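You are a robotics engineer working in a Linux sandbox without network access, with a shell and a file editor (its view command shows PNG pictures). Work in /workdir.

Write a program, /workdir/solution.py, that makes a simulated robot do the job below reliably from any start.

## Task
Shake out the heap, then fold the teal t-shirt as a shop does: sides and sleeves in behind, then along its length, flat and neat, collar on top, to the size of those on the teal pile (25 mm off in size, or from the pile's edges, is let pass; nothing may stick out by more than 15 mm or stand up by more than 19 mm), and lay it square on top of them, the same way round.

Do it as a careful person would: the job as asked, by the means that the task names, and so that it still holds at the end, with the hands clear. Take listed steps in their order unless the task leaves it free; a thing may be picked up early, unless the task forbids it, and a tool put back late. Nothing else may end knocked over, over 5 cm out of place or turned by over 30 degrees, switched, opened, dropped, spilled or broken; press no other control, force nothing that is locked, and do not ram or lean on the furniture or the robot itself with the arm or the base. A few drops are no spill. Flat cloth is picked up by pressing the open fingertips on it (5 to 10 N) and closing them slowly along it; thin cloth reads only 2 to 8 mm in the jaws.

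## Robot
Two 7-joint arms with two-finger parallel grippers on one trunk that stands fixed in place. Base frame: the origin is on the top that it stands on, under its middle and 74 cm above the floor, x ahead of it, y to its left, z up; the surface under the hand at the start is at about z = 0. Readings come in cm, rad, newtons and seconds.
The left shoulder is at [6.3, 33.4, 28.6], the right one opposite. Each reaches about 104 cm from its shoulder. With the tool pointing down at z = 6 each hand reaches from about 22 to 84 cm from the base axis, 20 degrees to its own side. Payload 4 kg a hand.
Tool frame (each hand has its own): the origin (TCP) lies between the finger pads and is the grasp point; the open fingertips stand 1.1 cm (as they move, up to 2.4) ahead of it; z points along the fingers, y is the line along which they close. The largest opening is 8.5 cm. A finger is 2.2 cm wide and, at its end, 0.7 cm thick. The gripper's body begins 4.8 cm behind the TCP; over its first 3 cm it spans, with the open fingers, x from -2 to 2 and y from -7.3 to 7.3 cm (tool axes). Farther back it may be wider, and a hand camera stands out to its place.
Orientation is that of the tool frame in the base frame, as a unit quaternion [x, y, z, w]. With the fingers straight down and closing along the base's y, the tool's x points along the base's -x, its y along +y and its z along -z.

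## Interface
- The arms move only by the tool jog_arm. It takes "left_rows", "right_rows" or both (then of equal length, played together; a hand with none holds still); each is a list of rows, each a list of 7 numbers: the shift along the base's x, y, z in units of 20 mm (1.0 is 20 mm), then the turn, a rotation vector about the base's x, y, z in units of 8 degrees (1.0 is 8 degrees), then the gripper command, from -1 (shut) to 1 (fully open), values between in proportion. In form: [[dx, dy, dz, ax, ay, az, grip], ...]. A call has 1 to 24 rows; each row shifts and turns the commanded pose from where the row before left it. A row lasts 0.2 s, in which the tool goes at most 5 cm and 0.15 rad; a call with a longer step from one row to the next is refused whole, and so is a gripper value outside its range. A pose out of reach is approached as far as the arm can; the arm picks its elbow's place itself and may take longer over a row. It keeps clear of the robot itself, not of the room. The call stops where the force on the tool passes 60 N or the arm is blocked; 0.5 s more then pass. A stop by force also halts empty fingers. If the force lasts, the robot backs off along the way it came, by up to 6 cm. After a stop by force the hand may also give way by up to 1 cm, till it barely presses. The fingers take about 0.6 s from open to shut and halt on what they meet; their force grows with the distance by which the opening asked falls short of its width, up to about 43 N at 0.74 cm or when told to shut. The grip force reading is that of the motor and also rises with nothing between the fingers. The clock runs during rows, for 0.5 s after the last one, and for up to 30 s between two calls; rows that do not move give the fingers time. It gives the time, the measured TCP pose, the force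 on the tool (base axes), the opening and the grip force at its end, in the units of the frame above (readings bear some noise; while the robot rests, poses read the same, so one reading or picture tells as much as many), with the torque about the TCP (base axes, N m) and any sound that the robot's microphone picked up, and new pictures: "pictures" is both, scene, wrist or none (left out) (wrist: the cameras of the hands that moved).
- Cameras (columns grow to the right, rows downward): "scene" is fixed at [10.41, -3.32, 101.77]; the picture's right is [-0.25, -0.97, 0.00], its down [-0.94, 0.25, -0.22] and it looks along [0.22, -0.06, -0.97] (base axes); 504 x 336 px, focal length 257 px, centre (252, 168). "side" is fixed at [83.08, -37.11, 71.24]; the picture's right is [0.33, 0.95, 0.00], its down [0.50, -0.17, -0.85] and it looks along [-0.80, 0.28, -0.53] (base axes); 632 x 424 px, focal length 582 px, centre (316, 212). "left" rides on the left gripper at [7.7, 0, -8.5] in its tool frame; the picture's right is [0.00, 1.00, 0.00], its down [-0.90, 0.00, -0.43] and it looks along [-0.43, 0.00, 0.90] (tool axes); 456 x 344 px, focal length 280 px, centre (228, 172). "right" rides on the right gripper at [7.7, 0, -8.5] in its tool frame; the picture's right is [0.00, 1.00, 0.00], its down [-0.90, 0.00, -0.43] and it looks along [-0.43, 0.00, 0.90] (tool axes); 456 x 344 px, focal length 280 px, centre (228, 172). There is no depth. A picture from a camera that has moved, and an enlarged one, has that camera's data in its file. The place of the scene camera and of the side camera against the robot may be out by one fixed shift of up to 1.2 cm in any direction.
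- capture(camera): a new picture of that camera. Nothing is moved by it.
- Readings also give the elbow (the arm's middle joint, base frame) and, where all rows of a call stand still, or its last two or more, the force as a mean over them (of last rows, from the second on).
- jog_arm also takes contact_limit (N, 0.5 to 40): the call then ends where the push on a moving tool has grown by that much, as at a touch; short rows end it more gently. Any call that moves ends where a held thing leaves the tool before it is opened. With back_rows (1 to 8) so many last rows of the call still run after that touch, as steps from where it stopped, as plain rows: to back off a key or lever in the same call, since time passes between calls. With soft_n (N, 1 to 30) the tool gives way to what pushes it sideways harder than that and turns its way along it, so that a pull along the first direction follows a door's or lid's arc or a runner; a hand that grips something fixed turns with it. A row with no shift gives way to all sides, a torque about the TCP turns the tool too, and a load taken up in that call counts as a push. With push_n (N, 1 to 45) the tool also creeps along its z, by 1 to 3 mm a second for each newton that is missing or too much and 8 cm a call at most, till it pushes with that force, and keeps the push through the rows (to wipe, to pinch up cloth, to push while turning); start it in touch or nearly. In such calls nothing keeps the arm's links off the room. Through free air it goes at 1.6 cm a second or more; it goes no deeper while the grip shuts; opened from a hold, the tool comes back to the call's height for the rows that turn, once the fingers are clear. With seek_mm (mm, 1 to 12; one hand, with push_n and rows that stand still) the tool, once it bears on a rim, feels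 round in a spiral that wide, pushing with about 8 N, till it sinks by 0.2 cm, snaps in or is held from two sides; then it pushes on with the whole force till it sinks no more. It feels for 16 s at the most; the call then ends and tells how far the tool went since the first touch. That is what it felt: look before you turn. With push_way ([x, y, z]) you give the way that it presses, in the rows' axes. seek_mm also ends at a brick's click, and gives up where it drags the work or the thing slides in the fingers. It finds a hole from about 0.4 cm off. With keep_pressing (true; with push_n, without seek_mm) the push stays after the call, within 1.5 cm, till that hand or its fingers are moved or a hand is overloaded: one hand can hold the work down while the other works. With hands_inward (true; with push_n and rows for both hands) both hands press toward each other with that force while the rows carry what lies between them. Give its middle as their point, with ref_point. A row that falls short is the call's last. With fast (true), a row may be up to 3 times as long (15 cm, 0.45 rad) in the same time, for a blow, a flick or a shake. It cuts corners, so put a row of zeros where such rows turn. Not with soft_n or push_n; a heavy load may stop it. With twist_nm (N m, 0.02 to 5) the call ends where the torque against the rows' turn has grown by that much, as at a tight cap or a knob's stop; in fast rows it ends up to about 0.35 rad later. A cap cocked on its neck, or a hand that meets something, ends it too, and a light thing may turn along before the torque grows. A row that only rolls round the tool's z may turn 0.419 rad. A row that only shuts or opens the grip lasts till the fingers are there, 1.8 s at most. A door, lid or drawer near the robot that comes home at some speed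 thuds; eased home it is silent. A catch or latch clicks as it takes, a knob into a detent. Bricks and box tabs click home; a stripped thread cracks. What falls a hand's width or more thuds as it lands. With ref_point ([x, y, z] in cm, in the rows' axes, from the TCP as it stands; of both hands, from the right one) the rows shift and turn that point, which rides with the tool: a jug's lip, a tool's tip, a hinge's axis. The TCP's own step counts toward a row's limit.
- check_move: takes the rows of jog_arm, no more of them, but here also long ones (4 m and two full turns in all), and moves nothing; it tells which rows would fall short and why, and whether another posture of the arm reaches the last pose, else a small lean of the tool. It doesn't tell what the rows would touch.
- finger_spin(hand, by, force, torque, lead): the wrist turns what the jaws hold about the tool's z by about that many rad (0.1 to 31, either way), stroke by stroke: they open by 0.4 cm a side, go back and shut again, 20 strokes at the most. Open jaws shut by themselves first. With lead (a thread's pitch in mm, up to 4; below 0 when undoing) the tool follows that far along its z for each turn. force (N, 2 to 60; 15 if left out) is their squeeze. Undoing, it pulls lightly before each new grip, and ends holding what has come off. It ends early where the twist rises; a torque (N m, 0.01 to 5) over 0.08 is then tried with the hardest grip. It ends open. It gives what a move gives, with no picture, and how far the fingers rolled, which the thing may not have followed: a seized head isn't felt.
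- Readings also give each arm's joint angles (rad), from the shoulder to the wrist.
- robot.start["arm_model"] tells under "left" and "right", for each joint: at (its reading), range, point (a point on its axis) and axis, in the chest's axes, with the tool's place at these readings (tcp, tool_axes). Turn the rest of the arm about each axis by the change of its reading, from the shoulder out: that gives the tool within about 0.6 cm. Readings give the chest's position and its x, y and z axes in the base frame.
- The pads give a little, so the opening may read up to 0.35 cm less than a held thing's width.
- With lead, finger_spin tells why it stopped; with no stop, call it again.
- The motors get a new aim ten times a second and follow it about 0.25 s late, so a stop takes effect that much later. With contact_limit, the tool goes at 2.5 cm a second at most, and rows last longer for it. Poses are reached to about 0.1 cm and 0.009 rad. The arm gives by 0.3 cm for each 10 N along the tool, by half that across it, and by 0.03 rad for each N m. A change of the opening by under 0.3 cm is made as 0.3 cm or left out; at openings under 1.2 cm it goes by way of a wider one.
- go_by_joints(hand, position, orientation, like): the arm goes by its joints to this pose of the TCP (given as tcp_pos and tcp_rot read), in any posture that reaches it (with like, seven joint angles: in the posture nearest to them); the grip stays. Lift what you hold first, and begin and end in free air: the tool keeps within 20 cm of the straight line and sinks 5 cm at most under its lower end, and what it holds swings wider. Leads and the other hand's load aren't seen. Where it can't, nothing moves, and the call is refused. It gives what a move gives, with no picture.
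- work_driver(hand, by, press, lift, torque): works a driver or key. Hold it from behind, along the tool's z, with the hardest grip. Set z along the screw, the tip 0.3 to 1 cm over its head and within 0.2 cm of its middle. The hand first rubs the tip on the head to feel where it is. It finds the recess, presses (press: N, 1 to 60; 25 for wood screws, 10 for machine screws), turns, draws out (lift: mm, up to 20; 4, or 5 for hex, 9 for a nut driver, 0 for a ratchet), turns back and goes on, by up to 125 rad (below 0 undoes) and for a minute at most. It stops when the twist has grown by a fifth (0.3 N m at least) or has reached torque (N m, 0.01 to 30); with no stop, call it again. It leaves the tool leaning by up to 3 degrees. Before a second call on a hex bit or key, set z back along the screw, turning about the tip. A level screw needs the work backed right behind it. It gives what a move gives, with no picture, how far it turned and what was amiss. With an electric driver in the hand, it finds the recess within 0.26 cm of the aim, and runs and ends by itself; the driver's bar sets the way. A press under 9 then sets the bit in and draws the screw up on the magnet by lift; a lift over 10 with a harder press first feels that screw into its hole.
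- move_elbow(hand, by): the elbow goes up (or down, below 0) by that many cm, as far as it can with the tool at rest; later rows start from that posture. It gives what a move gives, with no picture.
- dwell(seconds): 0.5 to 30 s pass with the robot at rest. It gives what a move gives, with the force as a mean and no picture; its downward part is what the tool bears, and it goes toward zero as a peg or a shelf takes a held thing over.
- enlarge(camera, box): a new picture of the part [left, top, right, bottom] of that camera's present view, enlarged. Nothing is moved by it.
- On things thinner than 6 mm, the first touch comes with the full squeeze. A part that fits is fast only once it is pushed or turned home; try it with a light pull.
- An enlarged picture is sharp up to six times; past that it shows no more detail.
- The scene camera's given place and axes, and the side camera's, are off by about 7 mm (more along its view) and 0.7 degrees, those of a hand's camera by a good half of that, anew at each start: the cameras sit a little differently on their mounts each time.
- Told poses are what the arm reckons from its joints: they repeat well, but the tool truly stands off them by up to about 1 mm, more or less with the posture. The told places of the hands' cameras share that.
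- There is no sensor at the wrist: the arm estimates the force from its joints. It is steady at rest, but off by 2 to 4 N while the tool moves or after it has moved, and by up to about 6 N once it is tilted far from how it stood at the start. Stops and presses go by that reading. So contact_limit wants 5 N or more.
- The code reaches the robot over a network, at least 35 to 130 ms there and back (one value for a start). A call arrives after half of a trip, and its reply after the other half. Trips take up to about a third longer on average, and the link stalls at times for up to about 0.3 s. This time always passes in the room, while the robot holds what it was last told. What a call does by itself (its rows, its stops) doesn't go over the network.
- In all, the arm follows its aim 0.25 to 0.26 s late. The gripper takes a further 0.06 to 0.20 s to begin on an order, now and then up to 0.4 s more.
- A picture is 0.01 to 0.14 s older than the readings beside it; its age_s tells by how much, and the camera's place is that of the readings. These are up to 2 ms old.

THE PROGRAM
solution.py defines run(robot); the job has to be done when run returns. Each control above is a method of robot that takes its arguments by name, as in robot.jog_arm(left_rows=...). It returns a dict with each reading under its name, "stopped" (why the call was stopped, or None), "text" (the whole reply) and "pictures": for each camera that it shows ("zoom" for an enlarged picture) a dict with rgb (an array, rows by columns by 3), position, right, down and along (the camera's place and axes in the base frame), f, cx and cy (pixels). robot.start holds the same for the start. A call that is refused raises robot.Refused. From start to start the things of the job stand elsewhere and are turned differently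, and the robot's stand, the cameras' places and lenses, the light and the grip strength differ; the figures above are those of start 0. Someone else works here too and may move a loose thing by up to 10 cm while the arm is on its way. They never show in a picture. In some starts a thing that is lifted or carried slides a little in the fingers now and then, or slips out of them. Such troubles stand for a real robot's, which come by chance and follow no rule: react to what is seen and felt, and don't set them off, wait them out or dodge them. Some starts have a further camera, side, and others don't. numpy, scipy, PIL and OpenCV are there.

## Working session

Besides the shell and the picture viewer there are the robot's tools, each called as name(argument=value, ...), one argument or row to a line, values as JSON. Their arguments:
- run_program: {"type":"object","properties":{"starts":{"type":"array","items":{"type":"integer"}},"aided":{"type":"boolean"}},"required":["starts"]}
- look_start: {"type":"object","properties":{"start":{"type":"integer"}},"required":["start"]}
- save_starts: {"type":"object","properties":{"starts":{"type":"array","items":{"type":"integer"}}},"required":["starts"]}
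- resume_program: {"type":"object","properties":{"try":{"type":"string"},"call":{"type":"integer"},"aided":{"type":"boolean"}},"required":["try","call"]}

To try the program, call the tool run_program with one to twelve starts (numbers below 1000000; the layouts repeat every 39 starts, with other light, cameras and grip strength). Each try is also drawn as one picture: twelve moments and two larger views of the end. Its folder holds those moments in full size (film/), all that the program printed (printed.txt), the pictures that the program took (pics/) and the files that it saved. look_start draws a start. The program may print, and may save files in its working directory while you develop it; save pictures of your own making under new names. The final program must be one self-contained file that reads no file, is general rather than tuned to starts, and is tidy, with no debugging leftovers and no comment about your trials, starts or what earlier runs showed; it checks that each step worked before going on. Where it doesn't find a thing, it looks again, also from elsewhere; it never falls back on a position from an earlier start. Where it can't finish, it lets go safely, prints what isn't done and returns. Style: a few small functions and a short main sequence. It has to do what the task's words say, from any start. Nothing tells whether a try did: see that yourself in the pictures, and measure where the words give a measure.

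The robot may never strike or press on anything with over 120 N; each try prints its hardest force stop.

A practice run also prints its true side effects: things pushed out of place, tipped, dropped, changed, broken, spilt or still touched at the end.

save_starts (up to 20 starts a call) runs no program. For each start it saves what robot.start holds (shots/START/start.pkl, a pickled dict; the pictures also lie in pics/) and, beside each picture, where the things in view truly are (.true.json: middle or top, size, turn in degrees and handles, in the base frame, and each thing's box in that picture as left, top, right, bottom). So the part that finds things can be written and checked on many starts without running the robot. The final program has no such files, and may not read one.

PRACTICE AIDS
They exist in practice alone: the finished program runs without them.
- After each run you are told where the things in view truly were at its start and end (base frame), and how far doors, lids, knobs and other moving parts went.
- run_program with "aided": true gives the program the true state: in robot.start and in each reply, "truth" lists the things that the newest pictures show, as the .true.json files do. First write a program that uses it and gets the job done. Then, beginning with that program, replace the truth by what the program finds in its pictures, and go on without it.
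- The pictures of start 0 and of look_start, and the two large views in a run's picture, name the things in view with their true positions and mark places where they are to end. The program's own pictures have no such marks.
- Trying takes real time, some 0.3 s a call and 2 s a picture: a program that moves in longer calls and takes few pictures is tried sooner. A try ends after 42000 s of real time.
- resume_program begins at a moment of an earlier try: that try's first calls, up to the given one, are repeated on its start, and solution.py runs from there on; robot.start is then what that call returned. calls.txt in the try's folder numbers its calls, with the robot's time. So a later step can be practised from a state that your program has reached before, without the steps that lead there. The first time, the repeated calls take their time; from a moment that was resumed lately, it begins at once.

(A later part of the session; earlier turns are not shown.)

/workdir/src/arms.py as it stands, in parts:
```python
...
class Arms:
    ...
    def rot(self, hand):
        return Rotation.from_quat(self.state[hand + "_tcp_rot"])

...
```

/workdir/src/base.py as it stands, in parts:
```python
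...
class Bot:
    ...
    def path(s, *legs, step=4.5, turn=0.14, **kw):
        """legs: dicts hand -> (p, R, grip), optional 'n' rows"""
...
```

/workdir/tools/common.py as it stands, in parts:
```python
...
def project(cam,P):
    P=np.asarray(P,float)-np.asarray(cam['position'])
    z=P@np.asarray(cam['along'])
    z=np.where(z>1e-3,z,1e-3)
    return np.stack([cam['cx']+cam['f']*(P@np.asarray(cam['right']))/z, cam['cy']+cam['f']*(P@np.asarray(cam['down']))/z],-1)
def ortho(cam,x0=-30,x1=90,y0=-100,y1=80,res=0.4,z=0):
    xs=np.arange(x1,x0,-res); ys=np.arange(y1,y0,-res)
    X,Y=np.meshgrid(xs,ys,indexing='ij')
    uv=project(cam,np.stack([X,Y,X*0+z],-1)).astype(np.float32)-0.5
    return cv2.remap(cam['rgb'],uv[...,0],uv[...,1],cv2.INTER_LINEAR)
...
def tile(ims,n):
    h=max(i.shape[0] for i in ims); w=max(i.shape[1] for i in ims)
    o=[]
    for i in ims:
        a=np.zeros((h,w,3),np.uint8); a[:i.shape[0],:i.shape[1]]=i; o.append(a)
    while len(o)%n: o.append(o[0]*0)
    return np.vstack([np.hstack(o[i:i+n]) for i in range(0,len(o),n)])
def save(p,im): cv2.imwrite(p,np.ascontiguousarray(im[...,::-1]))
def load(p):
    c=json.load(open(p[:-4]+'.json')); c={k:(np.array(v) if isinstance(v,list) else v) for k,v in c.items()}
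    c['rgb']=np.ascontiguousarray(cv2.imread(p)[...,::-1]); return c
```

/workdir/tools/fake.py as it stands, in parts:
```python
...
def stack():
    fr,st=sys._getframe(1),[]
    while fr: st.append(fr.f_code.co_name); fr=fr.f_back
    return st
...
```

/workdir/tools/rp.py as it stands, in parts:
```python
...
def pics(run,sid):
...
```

View /tmp/a.png

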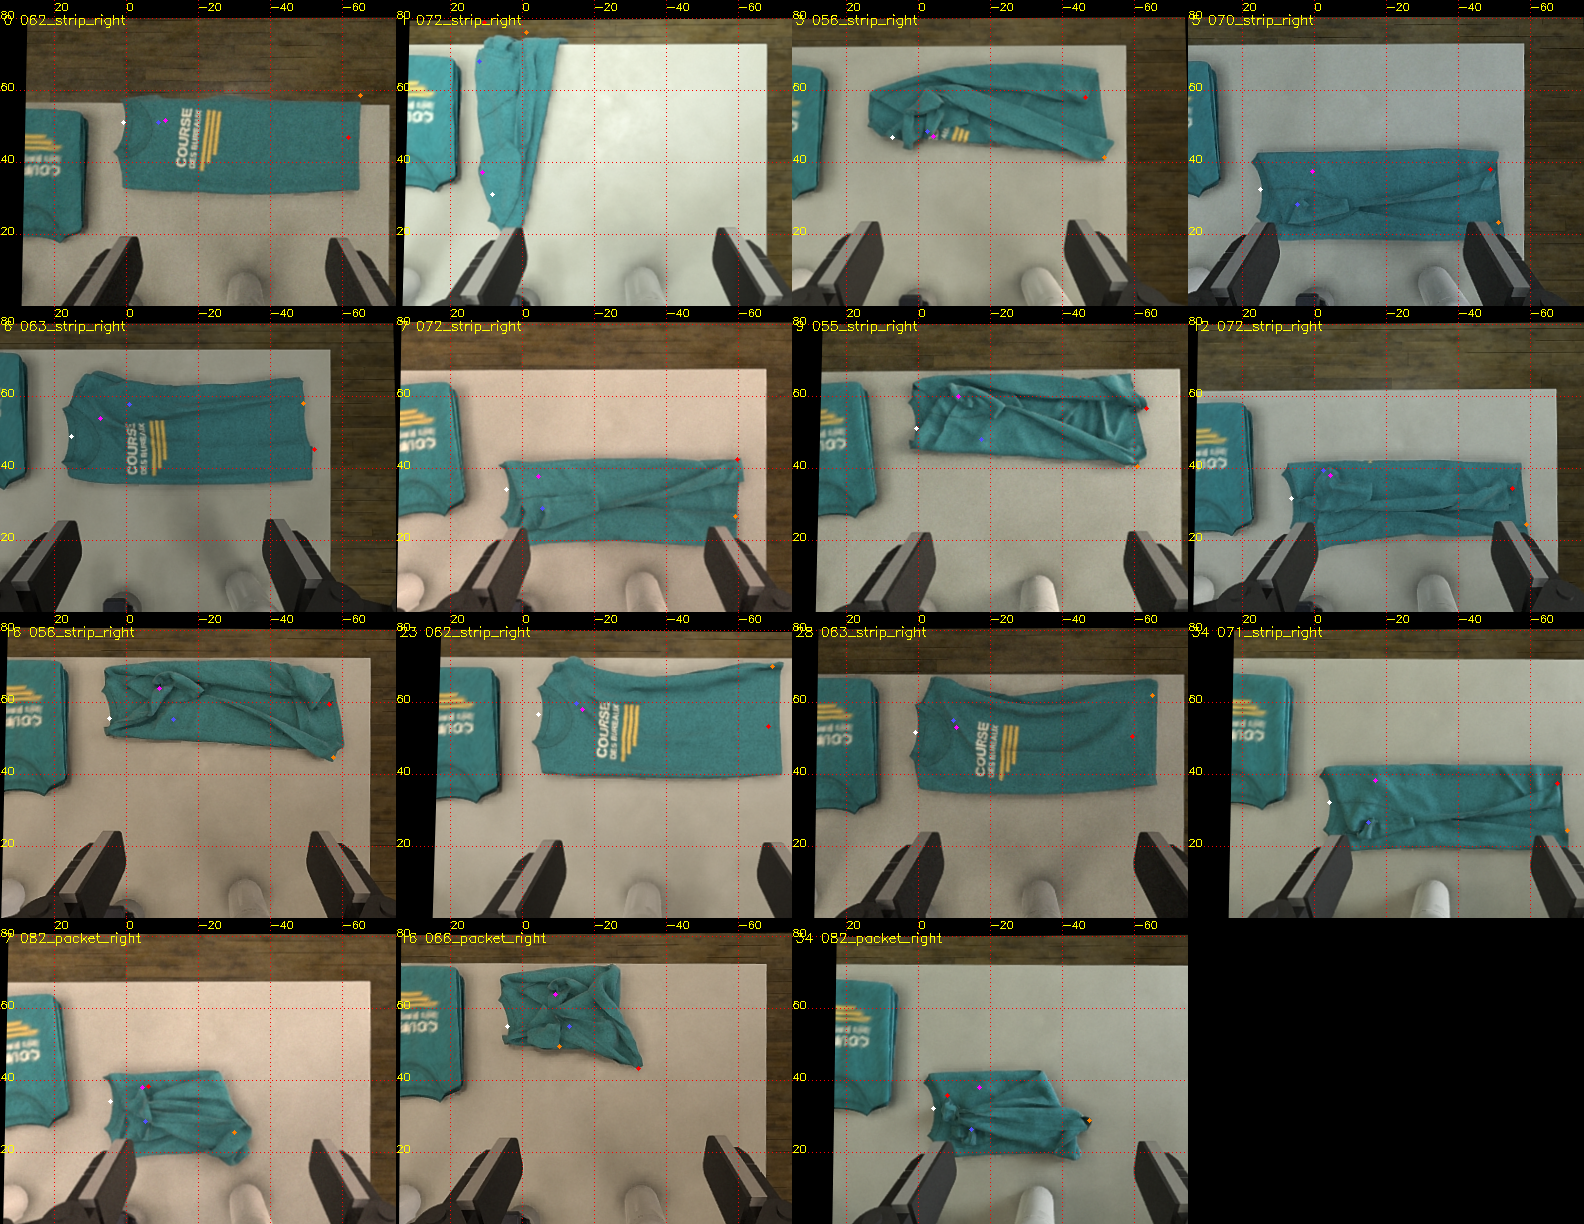

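View /tmp/b.png

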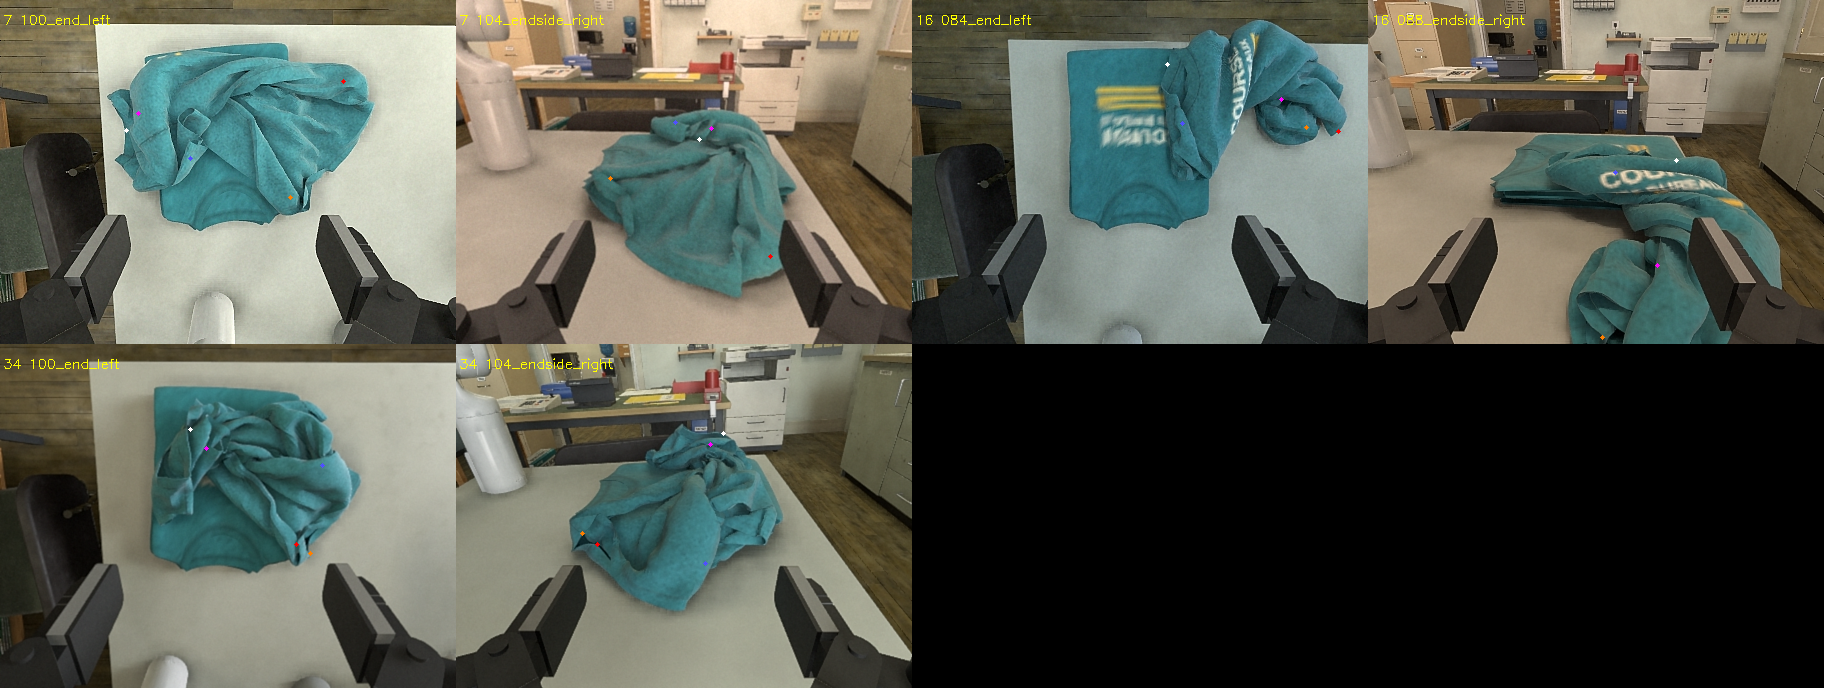

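```bash
cd /workdir; cat > tools/stereo.py <<'EOF'
import sys,os; sys.path.insert(0,os.path.dirname(__file__))
from common import *
from scipy import ndimage
def teal(rgb):
    r,g,b=cv2.split(cv2.GaussianBlur(rgb.astype(np.float32),(0,0),0.9)+1.5)
    return ndimage.binary_fill_holes(ndimage.binary_opening((r<0.7*g)&(b>0.72*g)&(b<1.5*g)))
def heights(cams,m,half=(26,22),res=0.2,zs=np.arange(-1,12,0.2),win=5):
    x0,x1,y0,y1=m[0]-half[0],m[0]+half[0],m[1]-half[1],m[1]+half[1]
    G=[]
    for c in cams:
        g=np.log(c['rgb'].astype(np.float32).sum(2)+10); g=cv2.GaussianBlur(g,(0,0),0.7)-cv2.GaussianBlur(g,(0,0),2.5)
        g/=np.sqrt(cv2.GaussianBlur(g*g,(0,0),3))+1e-4
        G.append(dict(c,rgb=g))
    M=[dict(c,rgb=teal(c['rgb']).astype(np.float32)) for c in cams]
    S=[]
    for z in zs:
        o=[ortho(g,x0,x1,y0,y1,res,z) for g in G]
        S.append(np.mean([cv2.GaussianBlur(o[i]*o[j],(0,0),win) for i in range(len(o)) for j in range(i)],0))
    S=ndimage.gaussian_filter1d(np.array(S),1,axis=0); k=S.argmax(0); Z=zs[k]; q=S.max(0)
    Z=ndimage.median_filter(Z,5)
    xs=np.arange(x1,x0,-res); ys=np.arange(y1,y0,-res); X,Y=np.meshgrid(xs,ys,indexing='ij')
    P=np.stack([X,Y,Z],-1); ok=q>0.22
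    for mm in M:
        uv=project(mm,P).astype(np.float32)-0.5; ok&=cv2.remap(mm['rgb'],uv[...,0],uv[...,1],cv2.INTER_LINEAR)>0.5
    return Z,ok,q
def show(Z,ok,lo=3,hi=10):
    im=cv2.applyColorMap(np.uint8(np.clip((Z-lo)/(hi-lo),0,1)*255),cv2.COLORMAP_TURBO)[...,::-1].copy(); im[~ok]=0; return im
if __name__=='__main__':
    import rp
    ims=[]
    for sid,m in ((0,(36.9,24.4)),(13,(48,19)),(23,(51,19))):
        P={t:(load(f),tr) for t,f,tr in rp.pics(8,sid)}
        cams=[P['end0_left'][0],P['end1_left'][0]]; m=[cams[0]['position'][0]+4,cams[0]['position'][1]]
        Z,ok,q=heights(cams,m); print(sid,np.percentile(Z[ok],[5,25,50,75,95,99]).round(1),P['end0_left'][1]['top'],q[ok].mean())
        ims+= [show(Z,ok),ortho(cams[1],m[0]-26,m[0]+26,m[1]-22,m[1]+22,0.2,7)]
    save('/tmp/a.png',cv2.resize(tile(ims,6),None,fx=1.3,fy=1.3))
EOF
python tools/stereo.py
```

```text
0 [4.4 5.  6.4 7.6 8.8 9.2] 9.3 0.54050386
13 [4.4 5.4 6.2 7.4 9.  9.4] 9.1 0.48775938
23 [3.4 4.6 5.  5.8 7.2 8. ] 8.5 0.57783407
```

View /tmp/a.png

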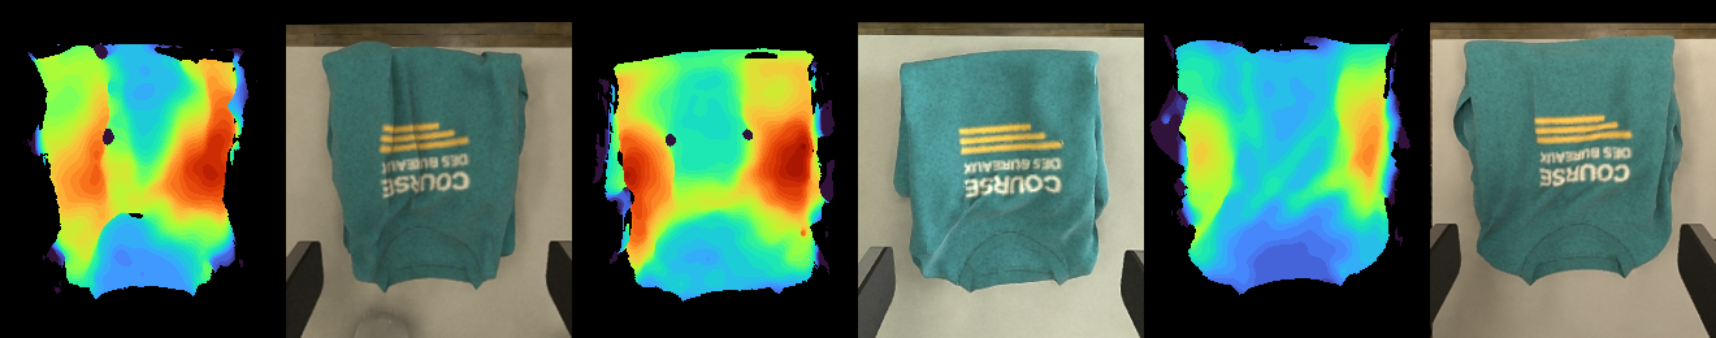

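```bash
mkdir -p /workdir/model && cd /workdir/model && python -c "
import importlib
for m in ('jax','torch','warp','taichi','cython','numexpr','matplotlib'):
    print(m, importlib.util.find_spec(m) is not None)" 2>&1 | tr '\n' ' '
cat > cloth.py <<'EOF'
"""A small cloth model of my own (cm, s, mass per area 1) to compare manoeuvres."""
import os; os.environ['OMP_NUM_THREADS']=os.environ['OPENBLAS_NUM_THREADS']='1'
import numpy as np, cv2, pickle, copy
from scipy import sparse, ndimage
from scipy.spatial import cKDTree
from scipy.spatial.transform import Rotation as R, Slerp
cv2.setNumThreads(1)
G=981.
def mesh(nv=18,nu=26):
    top=lambda v: np.interp(abs(v),[0,4.5,7.7,10,14.3,22.7],[2.2,1.7,0.0,2.2,4,7.3])
    ids={};P=[]
    for i in range(nu+1):
        for j in range(nv+1):
            v=-22.7+45.4*j/nv; t=i/nu; u=67.5*t+top(v)*max(0,1-t/0.42)
            ids[i,j]=len(P);P.append((u,v))
    na=int(round(28.4/67.5*nu)); ns=5; Q=[(i,j) for i in range(nu) for j in range(nv)]
    for s,j0 in ((1,nv),(-1,0)):
        for k in range(1,ns+1):
            for i in range(na+1):
                a=np.array(P[ids[i,j0]]); e=np.array([17.3,36*s])+(np.array([30.2,29.8*s])-[17.3,36*s])*i/na
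                ids[i,j0+s*k]=len(P);P.append(tuple(a+(e-a)*k/ns))
            Q+=[(i,j0+k-1 if s>0 else j0-k) for i in range(na)]
    T=[];D=set()
    for i,j in Q:
        a,b,c,d=ids[i,j],ids[i+1,j],ids[i+1,j+1],ids[i,j+1]
        sl=j<0 or j>=nv
        first=(np.linalg.norm(np.subtract(P[a],P[c]))<np.linalg.norm(np.subtract(P[b],P[d]))) if sl else (i+j)%2
        if first: T+=[(a,b,c),(a,c,d)];D.add((min(a,c),max(a,c)))
        else: T+=[(a,b,d),(b,c,d)];D.add((min(b,d),max(b,d)))
    return np.array(P),np.array(T),D
def dot(a,b): return np.einsum('ij,ij->i',a,b)
class Cloth:
    def __init__(s,lb=2.0,mu=0.8,mut=0.35,shear=0.1,nv=18,nu=26):
        s.uv,s.T,D=mesh(nv,nu);s.n=n=len(s.uv);s.mu,s.mut=mu,mut;s.dt=6e-4;s.h=0.4
        E={}
        for t in s.T:
            for k in range(3): E.setdefault((min(t[k],t[(k+1)%3]),max(t[k],t[(k+1)%3])),[]).append(t[(k+2)%3])
        s.E=np.array(list(E));s.L=np.linalg.norm(s.uv[s.E[:,0]]-s.uv[s.E[:,1]],axis=1)
        cr=lambda a,b:abs(a[...,0]*b[...,1]-a[...,1]*b[...,0])
        s.m=cr(s.uv[s.T[:,1]]-s.uv[s.T[:,0]],s.uv[s.T[:,2]]-s.uv[s.T[:,0]]).sum()/2/n
        s.k=np.array([4e5*(shear if e in D else 1) for e in E])
        ne=len(s.E);s.B=sparse.csr_matrix((np.tile([1.,-1],ne),(np.repeat(np.arange(ne),2),s.E.ravel())),(ne,n));s.BT=s.B.T.tocsr()
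        r,c,w=[],[],[];k=0
        cot=lambda a,b:(a@b)/cr(a,b)
        for (a,b),o in E.items():
            if len(o)<2: continue
            x0,x1,x2,x3=s.uv[[a,b,*o]];e0,e1,e2,e3,e4=x1-x0,x2-x0,x3-x0,x2-x1,x3-x1
            c01,c02,c03,c04=cot(e0,e1),cot(e0,e2),cot(-e0,e3),cot(-e0,e4);A=(cr(e0,e1)+cr(e0,e2))/2
            K=np.array([c03+c04,c01+c02,-c01-c03,-c02-c04])/np.sqrt(A); K*=min(1,2.2/np.linalg.norm(K))
            r+=[k]*4;c+=[a,b,*o];w+=list(K);k+=1
        K=sparse.csr_matrix((w,(r,c)),(k,n));s.Q=(K.T@K).tocsr()*G*lb**3/s.m
        body=np.arange(ne)[[e not in D for e in E]]
        s.S=sparse.vstack([sparse.eye(n),abs(s.B)[body]/2]).tocsr();s.suv=s.S@s.uv;s.tuv=s.uv[s.T].mean(1)
        s.x=np.c_[s.uv,np.full(n,0.2)];s.v=s.x*0;s.keys=np.zeros(0,int);s.an=np.zeros((0,3));s.sg=np.zeros(0);s.ag=s.x*0
        s.pile=None;s.hands={};s.i=0;s.snaps=[];s.drag=1.5;s.J=None
    def pairs(s):
        x=s.x;p=s.S@x;A=x[s.T[:,0]];e1=x[s.T[:,1]]-A;e2=x[s.T[:,2]]-A;N=np.cross(e1,e2);a2=np.linalg.norm(N,axis=1)+1e-9;N/=a2[:,None]
        g1=np.cross(e2,N)/a2[:,None];g2=np.cross(N,e1)/a2[:,None]
        m=cKDTree(p).sparse_distance_matrix(cKDTree(A+(e1+e2)/3),2.1,output_type='ndarray');i,t=m['i'],m['j']
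        d=s.suv[i]-s.tuv[t];k=dot(d,d)>3.3**2;i,t=i[k],t[k]
        d=p[i]-A[t];h=dot(d,N[t]);b1=dot(d,g1[t]);b2=dot(d,g2[t]);mg=-0.06
        k=(abs(h)<1.1)&(b1>mg)&(b2>mg)&(b1+b2<1-mg);i,t,h,b1,b2=i[k],t[k],h[k],b1[k],b2[k]
        key=i*4096+t;o=np.argsort(key);key,i,t,h,b1,b2=key[o],i[o],t[o],h[o],b1[o],b2[o]
        sg=np.where(h>=0,1.,-1.);an=np.zeros((len(key),3))
        if len(s.keys) and len(key):
            j=np.minimum(np.searchsorted(s.keys,key),len(s.keys)-1);old=s.keys[j]==key
            keep=old&(abs(h)<0.6);sg[keep]=s.sg[j[keep]];an[old]=s.an[j[old]]
        s.keys,s.sg,s.an=key,sg,an;nc=len(key)
        W=sparse.csr_matrix((np.c_[1-b1-b2,b1,b2].ravel(),s.T[t].ravel(),np.arange(0,3*nc+1,3)),(nc,s.n))
        s.J=(s.S[i]-W).tocsr();s.JT=s.J.T.tocsr();s.N=N[t]*sg[:,None]
    def ground(s,x):
        g=x[:,2]-0.2;N=np.zeros_like(x);N[:,2]=1;mu=np.full(s.n,s.mut)
        if s.pile is not None:
            d=x-[s.pile[0],s.pile[1],0];q=abs(d)-[18.6-1,14.3-1,2.9];qq=np.maximum(q,0);l=np.linalg.norm(qq,axis=1)+1e-9
            k=(l-1.2<g);g=np.where(k,l-1.2,g);N[k]=(qq*np.sign(d)/l[:,None])[k];mu[k]=0.9
        return g,N,mu
    def step(s):
        dt=s.dt
        if s.i%14==0 or s.J is None: s.pairs()
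        s.i+=1;x,v=s.x,s.v
        d=s.B@x;l=np.sqrt(dot(d,d));d/=l[:,None];f=s.k*(l-s.L)+60*dot(s.B@v,d)
        a=-(s.BT@(d*f[:,None]))-s.Q@(x+0.004*v)-s.drag*v;a[:,2]-=G
        if len(s.keys):
            rv=s.J@v;vn=dot(rv,s.N);pen=s.h-dot(s.J@x,s.N);fn=np.maximum(0,np.minimum(pen,0.8)*4e4-40*vn)*(pen>0)
            s.an+=rv*dt;s.an-=s.N*dot(s.an,s.N)[:,None];ft=4e4*s.an+30*(rv-s.N*vn[:,None])
            sc=np.minimum(1,s.mu*fn/(np.sqrt(dot(ft,ft))+1e-9))[:,None];s.an*=sc
            a+=s.JT@(s.N*fn[:,None]-ft*sc)
        g,N,mu=s.ground(x);vn=dot(v,N);fn=np.maximum(0,-g*2e5-300*vn)*(g<0)
        s.ag+=v*dt;s.ag-=N*dot(s.ag,N)[:,None];ft=1e5*s.ag+150*(v-N*vn[:,None]);sc=np.minimum(1,mu*fn/(np.sqrt(dot(ft,ft))+1e-9))[:,None];s.ag*=sc
        a+=N*fn[:,None]-ft*sc
        v+=a*dt
        for h in s.hands.values(): v[h['i']]=(h['p']+h['loc']@h['R'].T-x[h['i']])/dt
        x+=v*dt
    def wait(s,t):
        for _ in range(int(t/s.dt)): s.step()
    def grab(s,name,p,r=2.0,sel=None,squeeze=None):
        k=np.linalg.norm(s.x[:,:2]-np.array(p)[:2],axis=1)<r if sel is None else sel
        i=np.nonzero(k)[0];c=np.array([p[0],p[1],s.x[i,2].mean()]);s.hands[name]=dict(i=i,p=c,loc=s.x[i]-c,R=np.eye(3))
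        return c
    def drop(s): s.hands={}
    def path(s,*legs,speed=22.):
        for leg in legs:
            tg={k:(np.array(v[0],float),v[1] if len(v)>1 else R.from_matrix(s.hands[k]['R'])) for k,v in leg.items()}
            st={k:(s.hands[k]['p'].copy(),R.from_matrix(s.hands[k]['R'])) for k in tg}
            T=max(max(np.linalg.norm(tg[k][0]-st[k][0])/speed,(tg[k][1]*st[k][1].inv()).magnitude()/1.5) for k in tg);n=max(2,int(T/s.dt));ts=np.arange(1,n+1)/n
            Ms={k:Slerp([0,1],R.concatenate([st[k][1],tg[k][1]]))(ts).as_matrix() for k in tg}
            for j in range(n):
                for k in tg: s.hands[k]['p']=st[k][0]+(tg[k][0]-st[k][0])*ts[j];s.hands[k]['R']=Ms[k][j]
                s.step()
    def node(s,u,v): return s.x[np.argmin(np.linalg.norm(s.uv-[u,v],axis=1))]
    def heightmap(s,res=0.3):
        lo=s.x[:,:2].min(0)-1;sh=np.ceil((s.x[:,:2].max(0)+1-lo)/res).astype(int);H=np.full(sh,-1.)
        w=np.array([(a,b,14-a-b) for a in range(15) for b in range(15-a)])/14;P=np.einsum('wk,tkd->twd',w,s.x[s.T]).reshape(-1,3)
        c=((P[:,:2]-lo)/res).astype(int);np.maximum.at(H,(c[:,0],c[:,1]),P[:,2]);return H
    def measure(s):
        H=s.heightmap();base=3.9 if s.pile is not None and np.median(s.x[:,2])>3.9 else 0;c,sz,a=cv2.minAreaRect(np.float32(s.x[:,:2]))
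        F=ndimage.binary_opening(H>-1,np.ones((5,5)));wid=np.median(F.sum(1)[F.any(1)])*0.3,np.median(F.sum(0)[F.any(0)])*0.3
        return dict(size=np.round(sorted(sz),1).tolist(),med_size=np.round(sorted(wid),1).tolist(),mid=np.round(c,1).tolist(),top=round(H.max()-base,1),median=round(np.median(H[H>-1])-base,1),
                    hem=round(np.linalg.norm(s.node(67.5,22.7)-s.node(67.5,-22.7)),1),tips=round(np.linalg.norm(s.node(17.3,36)-s.node(17.3,-36)),1))
    def draw(s,az=0,el=90,size=300,span=60,title='',height=False):
        a,e=np.radians([az,el]);f=-np.array([np.cos(a)*np.cos(e),np.sin(a)*np.cos(e),np.sin(e)]);r=np.array([-np.sin(a),np.cos(a),0]);dn=np.cross(f,r)
        c=(s.x.max(0)+s.x.min(0))/2;span=max(span,np.ptp(s.x@r)+6,np.ptp(s.x@dn)+6);pr=lambda p:np.stack([(p-c)@r,(p-c)@dn],-1)*size/span+size/2
        w=np.array([(i,j,22-i-j) for i in range(23) for j in range(23-i)])/22;P=np.einsum('wk,tkd->twd',w,s.x[s.T]);UV=np.einsum('wk,tkd->twd',w,s.uv[s.T])
        N=np.cross(s.x[s.T[:,1]]-s.x[s.T[:,0]],s.x[s.T[:,2]]-s.x[s.T[:,0]]);N/=np.linalg.norm(N,axis=1)[:,None]+1e-9;face=N@f<0
        li=0.45+0.55*abs(N@(-f+0.5*r-0.4*dn))/1.19
        col=np.where(face[:,None,None],[40,170,170],[150,130,220])*np.ones(P.shape);col[abs(UV[...,1])>23]*=[1.6,1.1,0.5];col[(abs(UV[...,1])<8)&(abs(UV[...,0]-22)<2)&face[:,None]]=[240,200,40]
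        col=col*li[:,None,None];P=P.reshape(-1,3);col=col.reshape(-1,3)
        if height:
            base=3.9 if s.pile is not None and np.median(s.x[:,2])>3.9 else 0
            col=cv2.applyColorMap(np.uint8(np.clip((P[:,2:]-base+0.9)/7,0,1)*255),cv2.COLORMAP_TURBO)[:,0,::-1]
        o=np.argsort(-(P@f));q=np.clip(pr(P[o]).astype(int),0,size-1);im=np.full((size,size,3),215,np.uint8);Z=np.full((size,size),1e3)
        if s.pile is not None: cv2.fillPoly(im,[np.int32(pr(np.array([[s.pile[0]+i*18.6,s.pile[1]+j*14.3,3.9] for i,j in((1,1),(1,-1),(-1,-1),(-1,1))])))],(150,150,150))
        im[q[:,1],q[:,0]]=np.clip(col[o],0,255);Z[q[:,1],q[:,0]]=(P@f)[o]
        if not height: im[(ndimage.median_filter(Z,3)-ndimage.minimum_filter(Z,3)>0.45+1.2*span/size)]//=2
        for h in s.hands.values(): cv2.circle(im,tuple(np.int32(pr(h['p'])).tolist()),3,(255,0,0),-1)
        cv2.putText(im,title,(2,12),0,0.4,(0,0,0),1);return im
    def snap(s,*a,**k): s.snaps.append(s.draw(*a,**k))
    def save(s,f): pickle.dump(dict(x=s.x,v=s.v),open(f,'wb'))
    def load(s,f): d=pickle.load(open(f,'rb'));s.x,s.v=d['x'].copy(),d['v']*0;s.J=None;s.keys=s.keys[:0];return s
    def place(s,rot,shift): s.x=rot.apply(s.x)+shift;s.x[:,2]+=0.2-s.x[:,2].min();s.J=None;s.keys=s.keys[:0];s.an=s.an[:0];s.ag*=0
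def bend(c,z,at,sign,r):
    """fold the part of coordinate c beyond at (towards sign) up and over round radius r"""
    d=(c-at)*sign+np.pi*r/2*0+r*0.57;a=np.clip(d/r,0,np.pi);rr=r-z;c0=at-sign*r*0.57
    return np.where(d>0,c0+sign*(rr*np.sin(a)-np.maximum(d-np.pi*r,0)),c),np.where(d>0,r-rr*np.cos(a),z)
def strip(c,half=13.6,taper=0):
    """face-down strip along x, collar at x=0"""
    u,v=c.uv.T;hh=half-taper*u/67.5
    y1,z1=bend(v,v*0,hh,1,0.8);y2,z2=bend(v,v*0,-hh,-1,1.2)
    c.x=np.c_[u,-np.where(v>0,y1,y2),0.2+np.where(v>0,z1,z2)];c.drag=12;c.wait(0.8);c.drag=1.5;c.wait(0.3)
def sheet(rows,f):
    n=max(map(len,rows));z=np.zeros_like(rows[0][0]);cv2.imwrite(f,np.vstack([np.hstack(r+[z]*(n-len(r))) for r in rows])[...,::-1])
EOF
cat > t0.py <<'EOF'
from cloth import *
import time
rows=[]
for lb in (1.4,2.0):
    t=time.time();c=Cloth(lb=lb);strip(c);print(c.n,lb,c.measure(),time.time()-t,len(c.keys))
    c.snap(180);c.snap(180,height=True);c.snap(20,25);c.save(f'strip{lb}.pkl');rows.append(c.snaps)
sheet(rows,'/tmp/a.png')
EOF
python t0.py
```

```text
Traceback (most recent call last):   File "<string>", line 4, in <module>     print(m, importlib.util.find_spec(m) is not None)              ^^^^^^^^^^^^^^ AttributeError: module 'importlib' has no attribute 'util' 633 1.4 {'size': [30.3, 67.5], 'med_size': [30.0, 66.0], 'mid': [33.8, -0.1], 'top': np.float64(2.3), 'median': np.float64(0.6), 'hem': np.float64(15.2), 'tips': np.float64(12.4)} 1.2282421588897705 3117
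633 2.0 {'size': [30.3, 67.6], 'med_size': [30.3, 66.0], 'mid': [33.8, -0.1], 'top': np.float64(2.1), 'median': np.float64(0.6), 'hem': np.float64(15.2), 'tips': np.float64(12.3)} 1.2349853515625 3117
```

View /tmp/a.png

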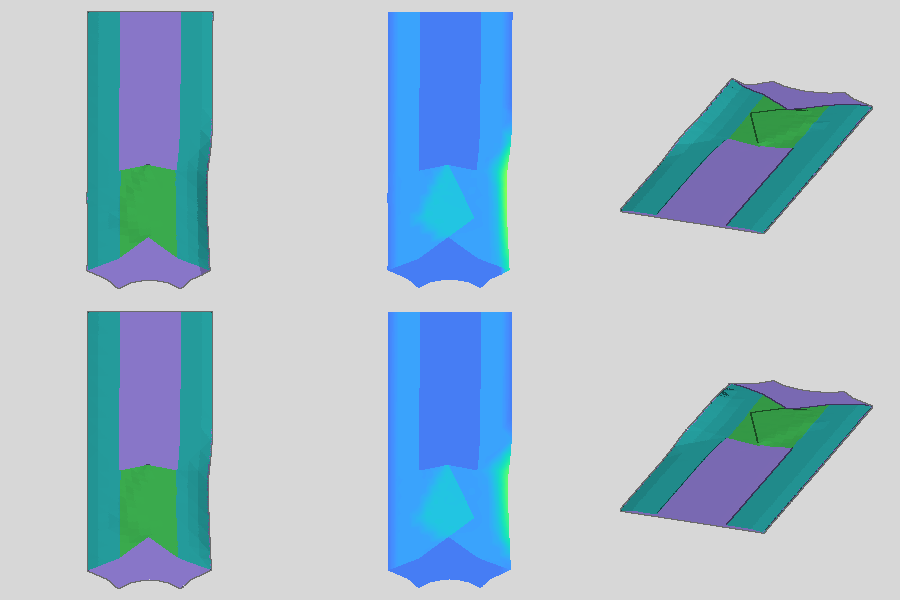

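```bash
cd /workdir/model && python - <<'EOF'
s=open('cloth.py').read()
s=s.replace("r,c,w=[],[],[];k=0","r,c,w,cm=[],[],[],[];k=0")
s=s.replace("K*=min(1,2.2/np.linalg.norm(K))","q=min(1,3.0/np.linalg.norm(K));K*=q;cm.append(2*q*np.linalg.norm(e0)/np.sqrt(A))")
s=s.replace("s.Q=(K.T@K).tocsr()*G*lb**3/s.m","s.K=K;s.KT=K.T.tocsr()*G*lb**3/s.m;s.cm=np.array(cm)")
s=s.replace("a=-(s.BT@(d*f[:,None]))-s.Q@(x+0.004*v)-s.drag*v;","c=s.K@(x+0.004*v);th=2*np.arcsin(np.clip(np.sqrt(dot(c,c))/s.cm,1e-3,0.985));c*=(th/np.sin(th))[:,None]\n        a=-(s.BT@(d*f[:,None]))-s.KT@c-s.drag*v;")
s=s.replace("top=round(H.max()-base,1),median=round(np.median(H[H>-1])-base,1)","top=float(round(H.max()-base,1)),median=float(round(np.median(H[H>-1])-base,1))").replace("hem=round(","hem=fr(").replace("tips=round(","tips=fr(").replace("G=981.","G=981.\nfr=lambda a,n:float(round(a,n))")
s=s.replace("np.round(sorted(sz),1)","np.round(np.float64(sorted(sz)),1)").replace("np.round(c,1)","np.round(np.float64(c),1)")
open('cloth.py','w').write(s)
EOF
cat > t1.py <<'EOF'
from cloth import *
from multiprocessing import Pool
Y=lambda a:R.from_euler('y',a,degrees=True);X=lambda a:R.from_euler('x',a,degrees=True)
def one(a):
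    lb,shear=a;c=Cloth(lb=lb,shear=shear);strip(c,13.4);c.place(X(180),[0,0,0]);c.wait(0.8);m0=c.measure();c.snap(180,height=True,title=str(a))
    w=m0['med_size'][0]/2-1.5
    for k,s in (('l',1),('r',-1)): c.grab(k,[6.5,s*w],2.3)
    both=lambda x,z,r=0:{'l':([x,w,z],X(r)),'r':([x,-w,z],X(-r))}
    c.path(both(14,22,40),both(20,48,40),both(22,69,40));c.wait(1);c.snap(180,20);m1=c.measure()
    c.pile=[31,0];top=3.9
    c.path(both(23,top+61,40),both(33,top+54,40),both(52.6,top+33.5,40),speed=15)
    c.path(*[both(49.6-r*np.cos(np.radians(t)),top+1.8+r*np.sin(np.radians(t)),40) for t,r in ((75,29),(55,28),(35,28.5),(15,30.5),(1,31))],speed=15)
    c.drop();c.wait(1);c.snap(180);c.snap(180,height=True);c.snap(-90,10)
    print(a,m0,m1['hem'],m1['tips'],c.measure(),flush=True);return c.snaps
sheet(Pool(2).map(one,[(1.4,0.1),(1.8,0.1),(2.2,0.1),(1.8,0.01)]),'/tmp/a.png')
EOF
time python t1.py
```

```text
(1.4, 0.1) {'size': [30.1, 67.5], 'med_size': [29.4, 65.7], 'mid': [33.9, 0.1], 'top': 2.1, 'median': 0.6, 'hem': 15.0, 'tips': 12.9} 36.0 31.6 {'size': [36.6, 41.9], 'med_size': [35.1, 36.6], 'mid': [30.3, -0.2], 'top': 4.8, 'median': 1.1, 'hem': 33.4, 'tips': 21.7}
(1.8, 0.1) {'size': [30.2, 67.5], 'med_size': [29.1, 65.7], 'mid': [33.8, 0.1], 'top': 2.1, 'median': 0.6, 'hem': 15.0, 'tips': 13.3} 39.1 21.3 {'size': [37.9, 44.2], 'med_size': [36.3, 42.4], 'mid': [29.9, -0.2], 'top': 3.2, 'median': 0.6, 'hem': 39.7, 'tips': 13.8}
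(2.2, 0.1) {'size': [29.0, 67.6], 'med_size': [28.5, 66.0], 'mid': [33.9, -0.6], 'top': 2.5, 'median': 0.7, 'hem': 13.9, 'tips': 13.6} 44.5 6.7 {'size': [38.4, 44.9], 'med_size': [36.3, 42.9], 'mid': [29.6, -0.2], 'top': 2.4, 'median': 0.6, 'hem': 42.4, 'tips': 16.7}
(1.8, 0.01) {'size': [30.1, 67.9], 'med_size': [29.4, 65.7], 'mid': [33.9, 0.1], 'top': 2.1, 'median': 0.6, 'hem': 14.9, 'tips': 13.4} 28.8 30.9 {'size': [36.4, 42.4], 'med_size': [33.9, 40.8], 'mid': [31.2, -0.4], 'top': 2.5, 'median': 0.6, 'hem': 30.1, 'tips': 32.3}
real	0m29.810s
user	0m56.493s
sys	0m0.331s
```

View /tmp/a.png

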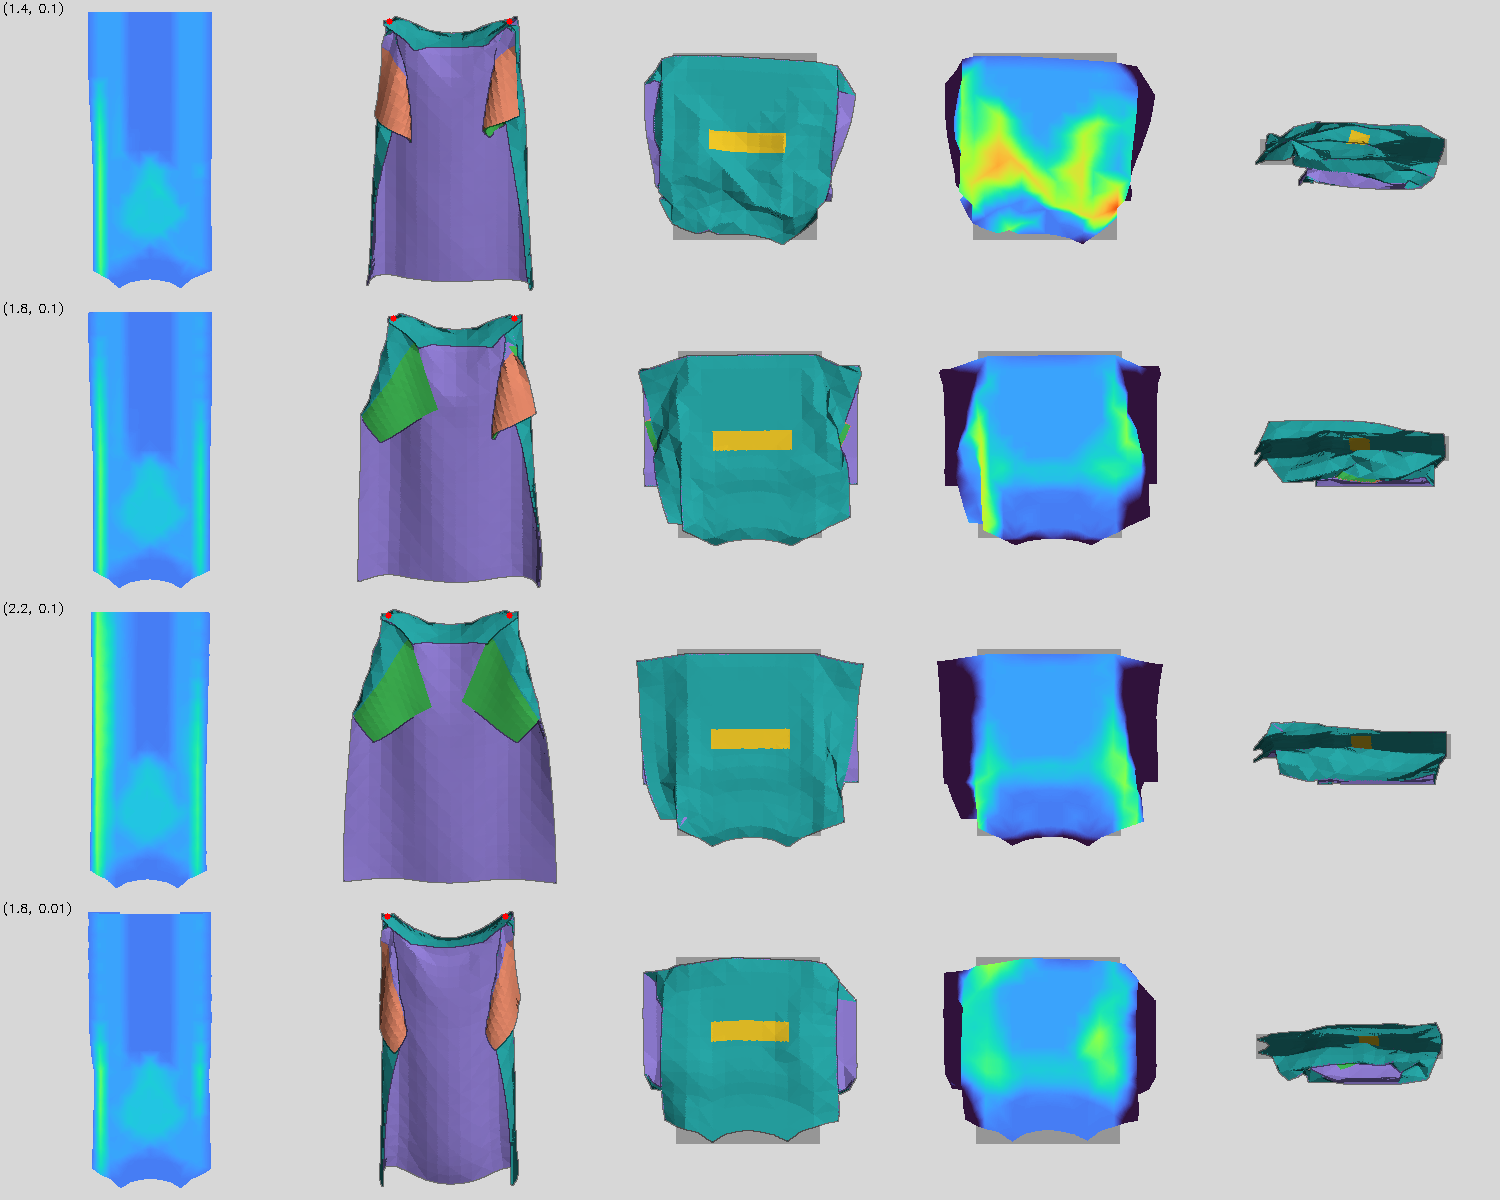

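```bash
cd /workdir/model && python - <<'EOF'
s=open('cloth.py').read()
s=s.replace("c=s.K@(x+0.004*v);th=2*np.arcsin(np.clip(np.sqrt(dot(c,c))/s.cm,1e-3,0.985));c*=(th/np.sin(th))[:,None]","c=s.K@x;th=2*np.arcsin(np.clip(np.sqrt(dot(c,c))/s.cm,1e-3,0.975));c*=(th/np.sin(th)*(1+0.35*th*th))[:,None];c+=0.012*(s.K@v)")
s=s.replace("lb=2.0,mu=0.8,mut=0.35,shear=0.1","lb=1.35,mu=0.8,mut=0.35,shear=0.01")
s+='''
from multiprocessing import Pool
Y=lambda a:R.from_euler('y',a,degrees=True);X=lambda a:R.from_euler('x',a,degrees=True);Z=lambda a:R.from_euler('z',a,degrees=True)
sin=lambda t:np.sin(np.radians(t));cos=lambda t:np.cos(np.radians(t))
def hem_over(c,fold=36.3,w=10.5,at=65.5):
    for k,s in (('l',1),('r',-1)): c.grab(k,[at,s*w],2.3)
    r=at-fold-0.8
    c.path(*[{k:([fold+(r+0.8*(t<90))*cos(t),s*w,1+2.2*t/180+0.75*r*sin(t)],Y(-t)) for k,s in (('l',1),('r',-1))} for t in range(20,181,20)]);c.drop();c.wait(0.7)
'''
open('cloth.py','w').write(s)
EOF
cat > t2.py <<'EOF'
from cloth import *
def one(a):
    lb,shear,u0,deep=a;c=Cloth(lb=lb,shear=shear);strip(c,13.4);m0=c.measure();c.snap(180,height=True,title=str(a))
    hem_over(c);m1=c.measure();c.snap(180,height=True);c.save(f'packet{lb}_{shear}.pkl')
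    w=m0['med_size'][0]/2-deep
    for k,s in (('l',1),('r',-1)): c.grab(k,[u0,s*w],sel=(abs(c.x[:,0]-u0)<1.7)&(c.x[:,1]*s>w-1.5))
    L=c.x[:,0].max()-u0;x0=u0
    both=lambda x,z,p:{'l':([x,w,z],Y(p)),'r':([x,-w,z],Y(p))}
    c.path(both(u0+8,16,45),both(u0+14,L+8,90));c.wait(1.5);c.snap(0,10,span=45);c.snap(90,0,span=45)
    c.pile=[u0+14+17,0];top=3.9;x=u0+14
    c.path(both(x,top+L+1,90),both(x+8,top+L-5,115),both(x+L-5,top+8,165),both(x+L-1.5,top+2,180),speed=15)
    c.drop();c.wait(1);c.snap(0);c.snap(0,height=True)
    print(a,m0,'\n  ',m1,'\n  ',c.measure(),flush=True);return c.snaps
sheet(Pool(2).map(one,[(1.35,0.01,10,2),(1.35,0.04,10,2),(1.6,0.01,10,2),(1.35,0.01,10,5)]),'/tmp/a.png')
EOF
time python t2.py
```

```text
(1.35, 0.04, 10, 2) {'size': [29.2, 67.5], 'med_size': [28.5, 66.0], 'mid': [33.8, 0.4], 'top': 2.6, 'median': 0.6, 'hem': 14.6, 'tips': 13.5} 
   {'size': [30.0, 36.6], 'med_size': [29.7, 34.8], 'mid': [18.2, 0.3], 'top': 3.6, 'median': 1.4, 'hem': 15.2, 'tips': 13.5} 
   {'size': [30.9, 31.9], 'med_size': [28.2, 30.0], 'mid': [37.8, 0.3], 'top': 5.8, 'median': 2.6, 'hem': 15.1, 'tips': 8.3}
(1.35, 0.01, 10, 2) {'size': [29.6, 67.6], 'med_size': [29.1, 66.0], 'mid': [33.8, 0.2], 'top': 2.6, 'median': 0.6, 'hem': 14.7, 'tips': 13.7} 
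   {'size': [30.2, 36.5], 'med_size': [29.4, 34.8], 'mid': [18.3, -0.0], 'top': 3.3, 'median': 1.4, 'hem': 15.0, 'tips': 13.7} 
   {'size': [31.9, 31.9], 'med_size': [29.1, 30.0], 'mid': [38.0, 0.1], 'top': 4.7, 'median': 1.7, 'hem': 15.3, 'tips': 2.9}
(1.6, 0.01, 10, 2) {'size': [28.9, 67.5], 'med_size': [27.9, 66.0], 'mid': [33.8, 0.2], 'top': 2.6, 'median': 0.6, 'hem': 14.2, 'tips': 13.8} 
   {'size': [30.2, 36.4], 'med_size': [28.8, 34.8], 'mid': [18.3, -0.0], 'top': 4.0, 'median': 1.4, 'hem': 14.3, 'tips': 13.8} 
   {'size': [33.1, 34.2], 'med_size': [31.5, 31.5], 'mid': [39.2, 0.7], 'top': 3.8, 'median': 1.6, 'hem': 15.2, 'tips': 6.4}
(1.35, 0.01, 10, 5) {'size': [29.6, 67.6], 'med_size': [29.1, 66.0], 'mid': [33.8, 0.2], 'top': 2.6, 'median': 0.6, 'hem': 14.7, 'tips': 13.7} 
   {'size': [30.2, 36.5], 'med_size': [29.4, 34.8], 'mid': [18.3, -0.0], 'top': 3.3, 'median': 1.4, 'hem': 15.0, 'tips': 13.7} 
   {'size': [30.4, 31.0], 'med_size': [28.5, 30.0], 'mid': [38.8, 0.2], 'top': 5.4, 'median': 2.1, 'hem': 14.5, 'tips': 5.3}
real	0m33.721s
user	1m3.159s
sys	0m0.284s
```

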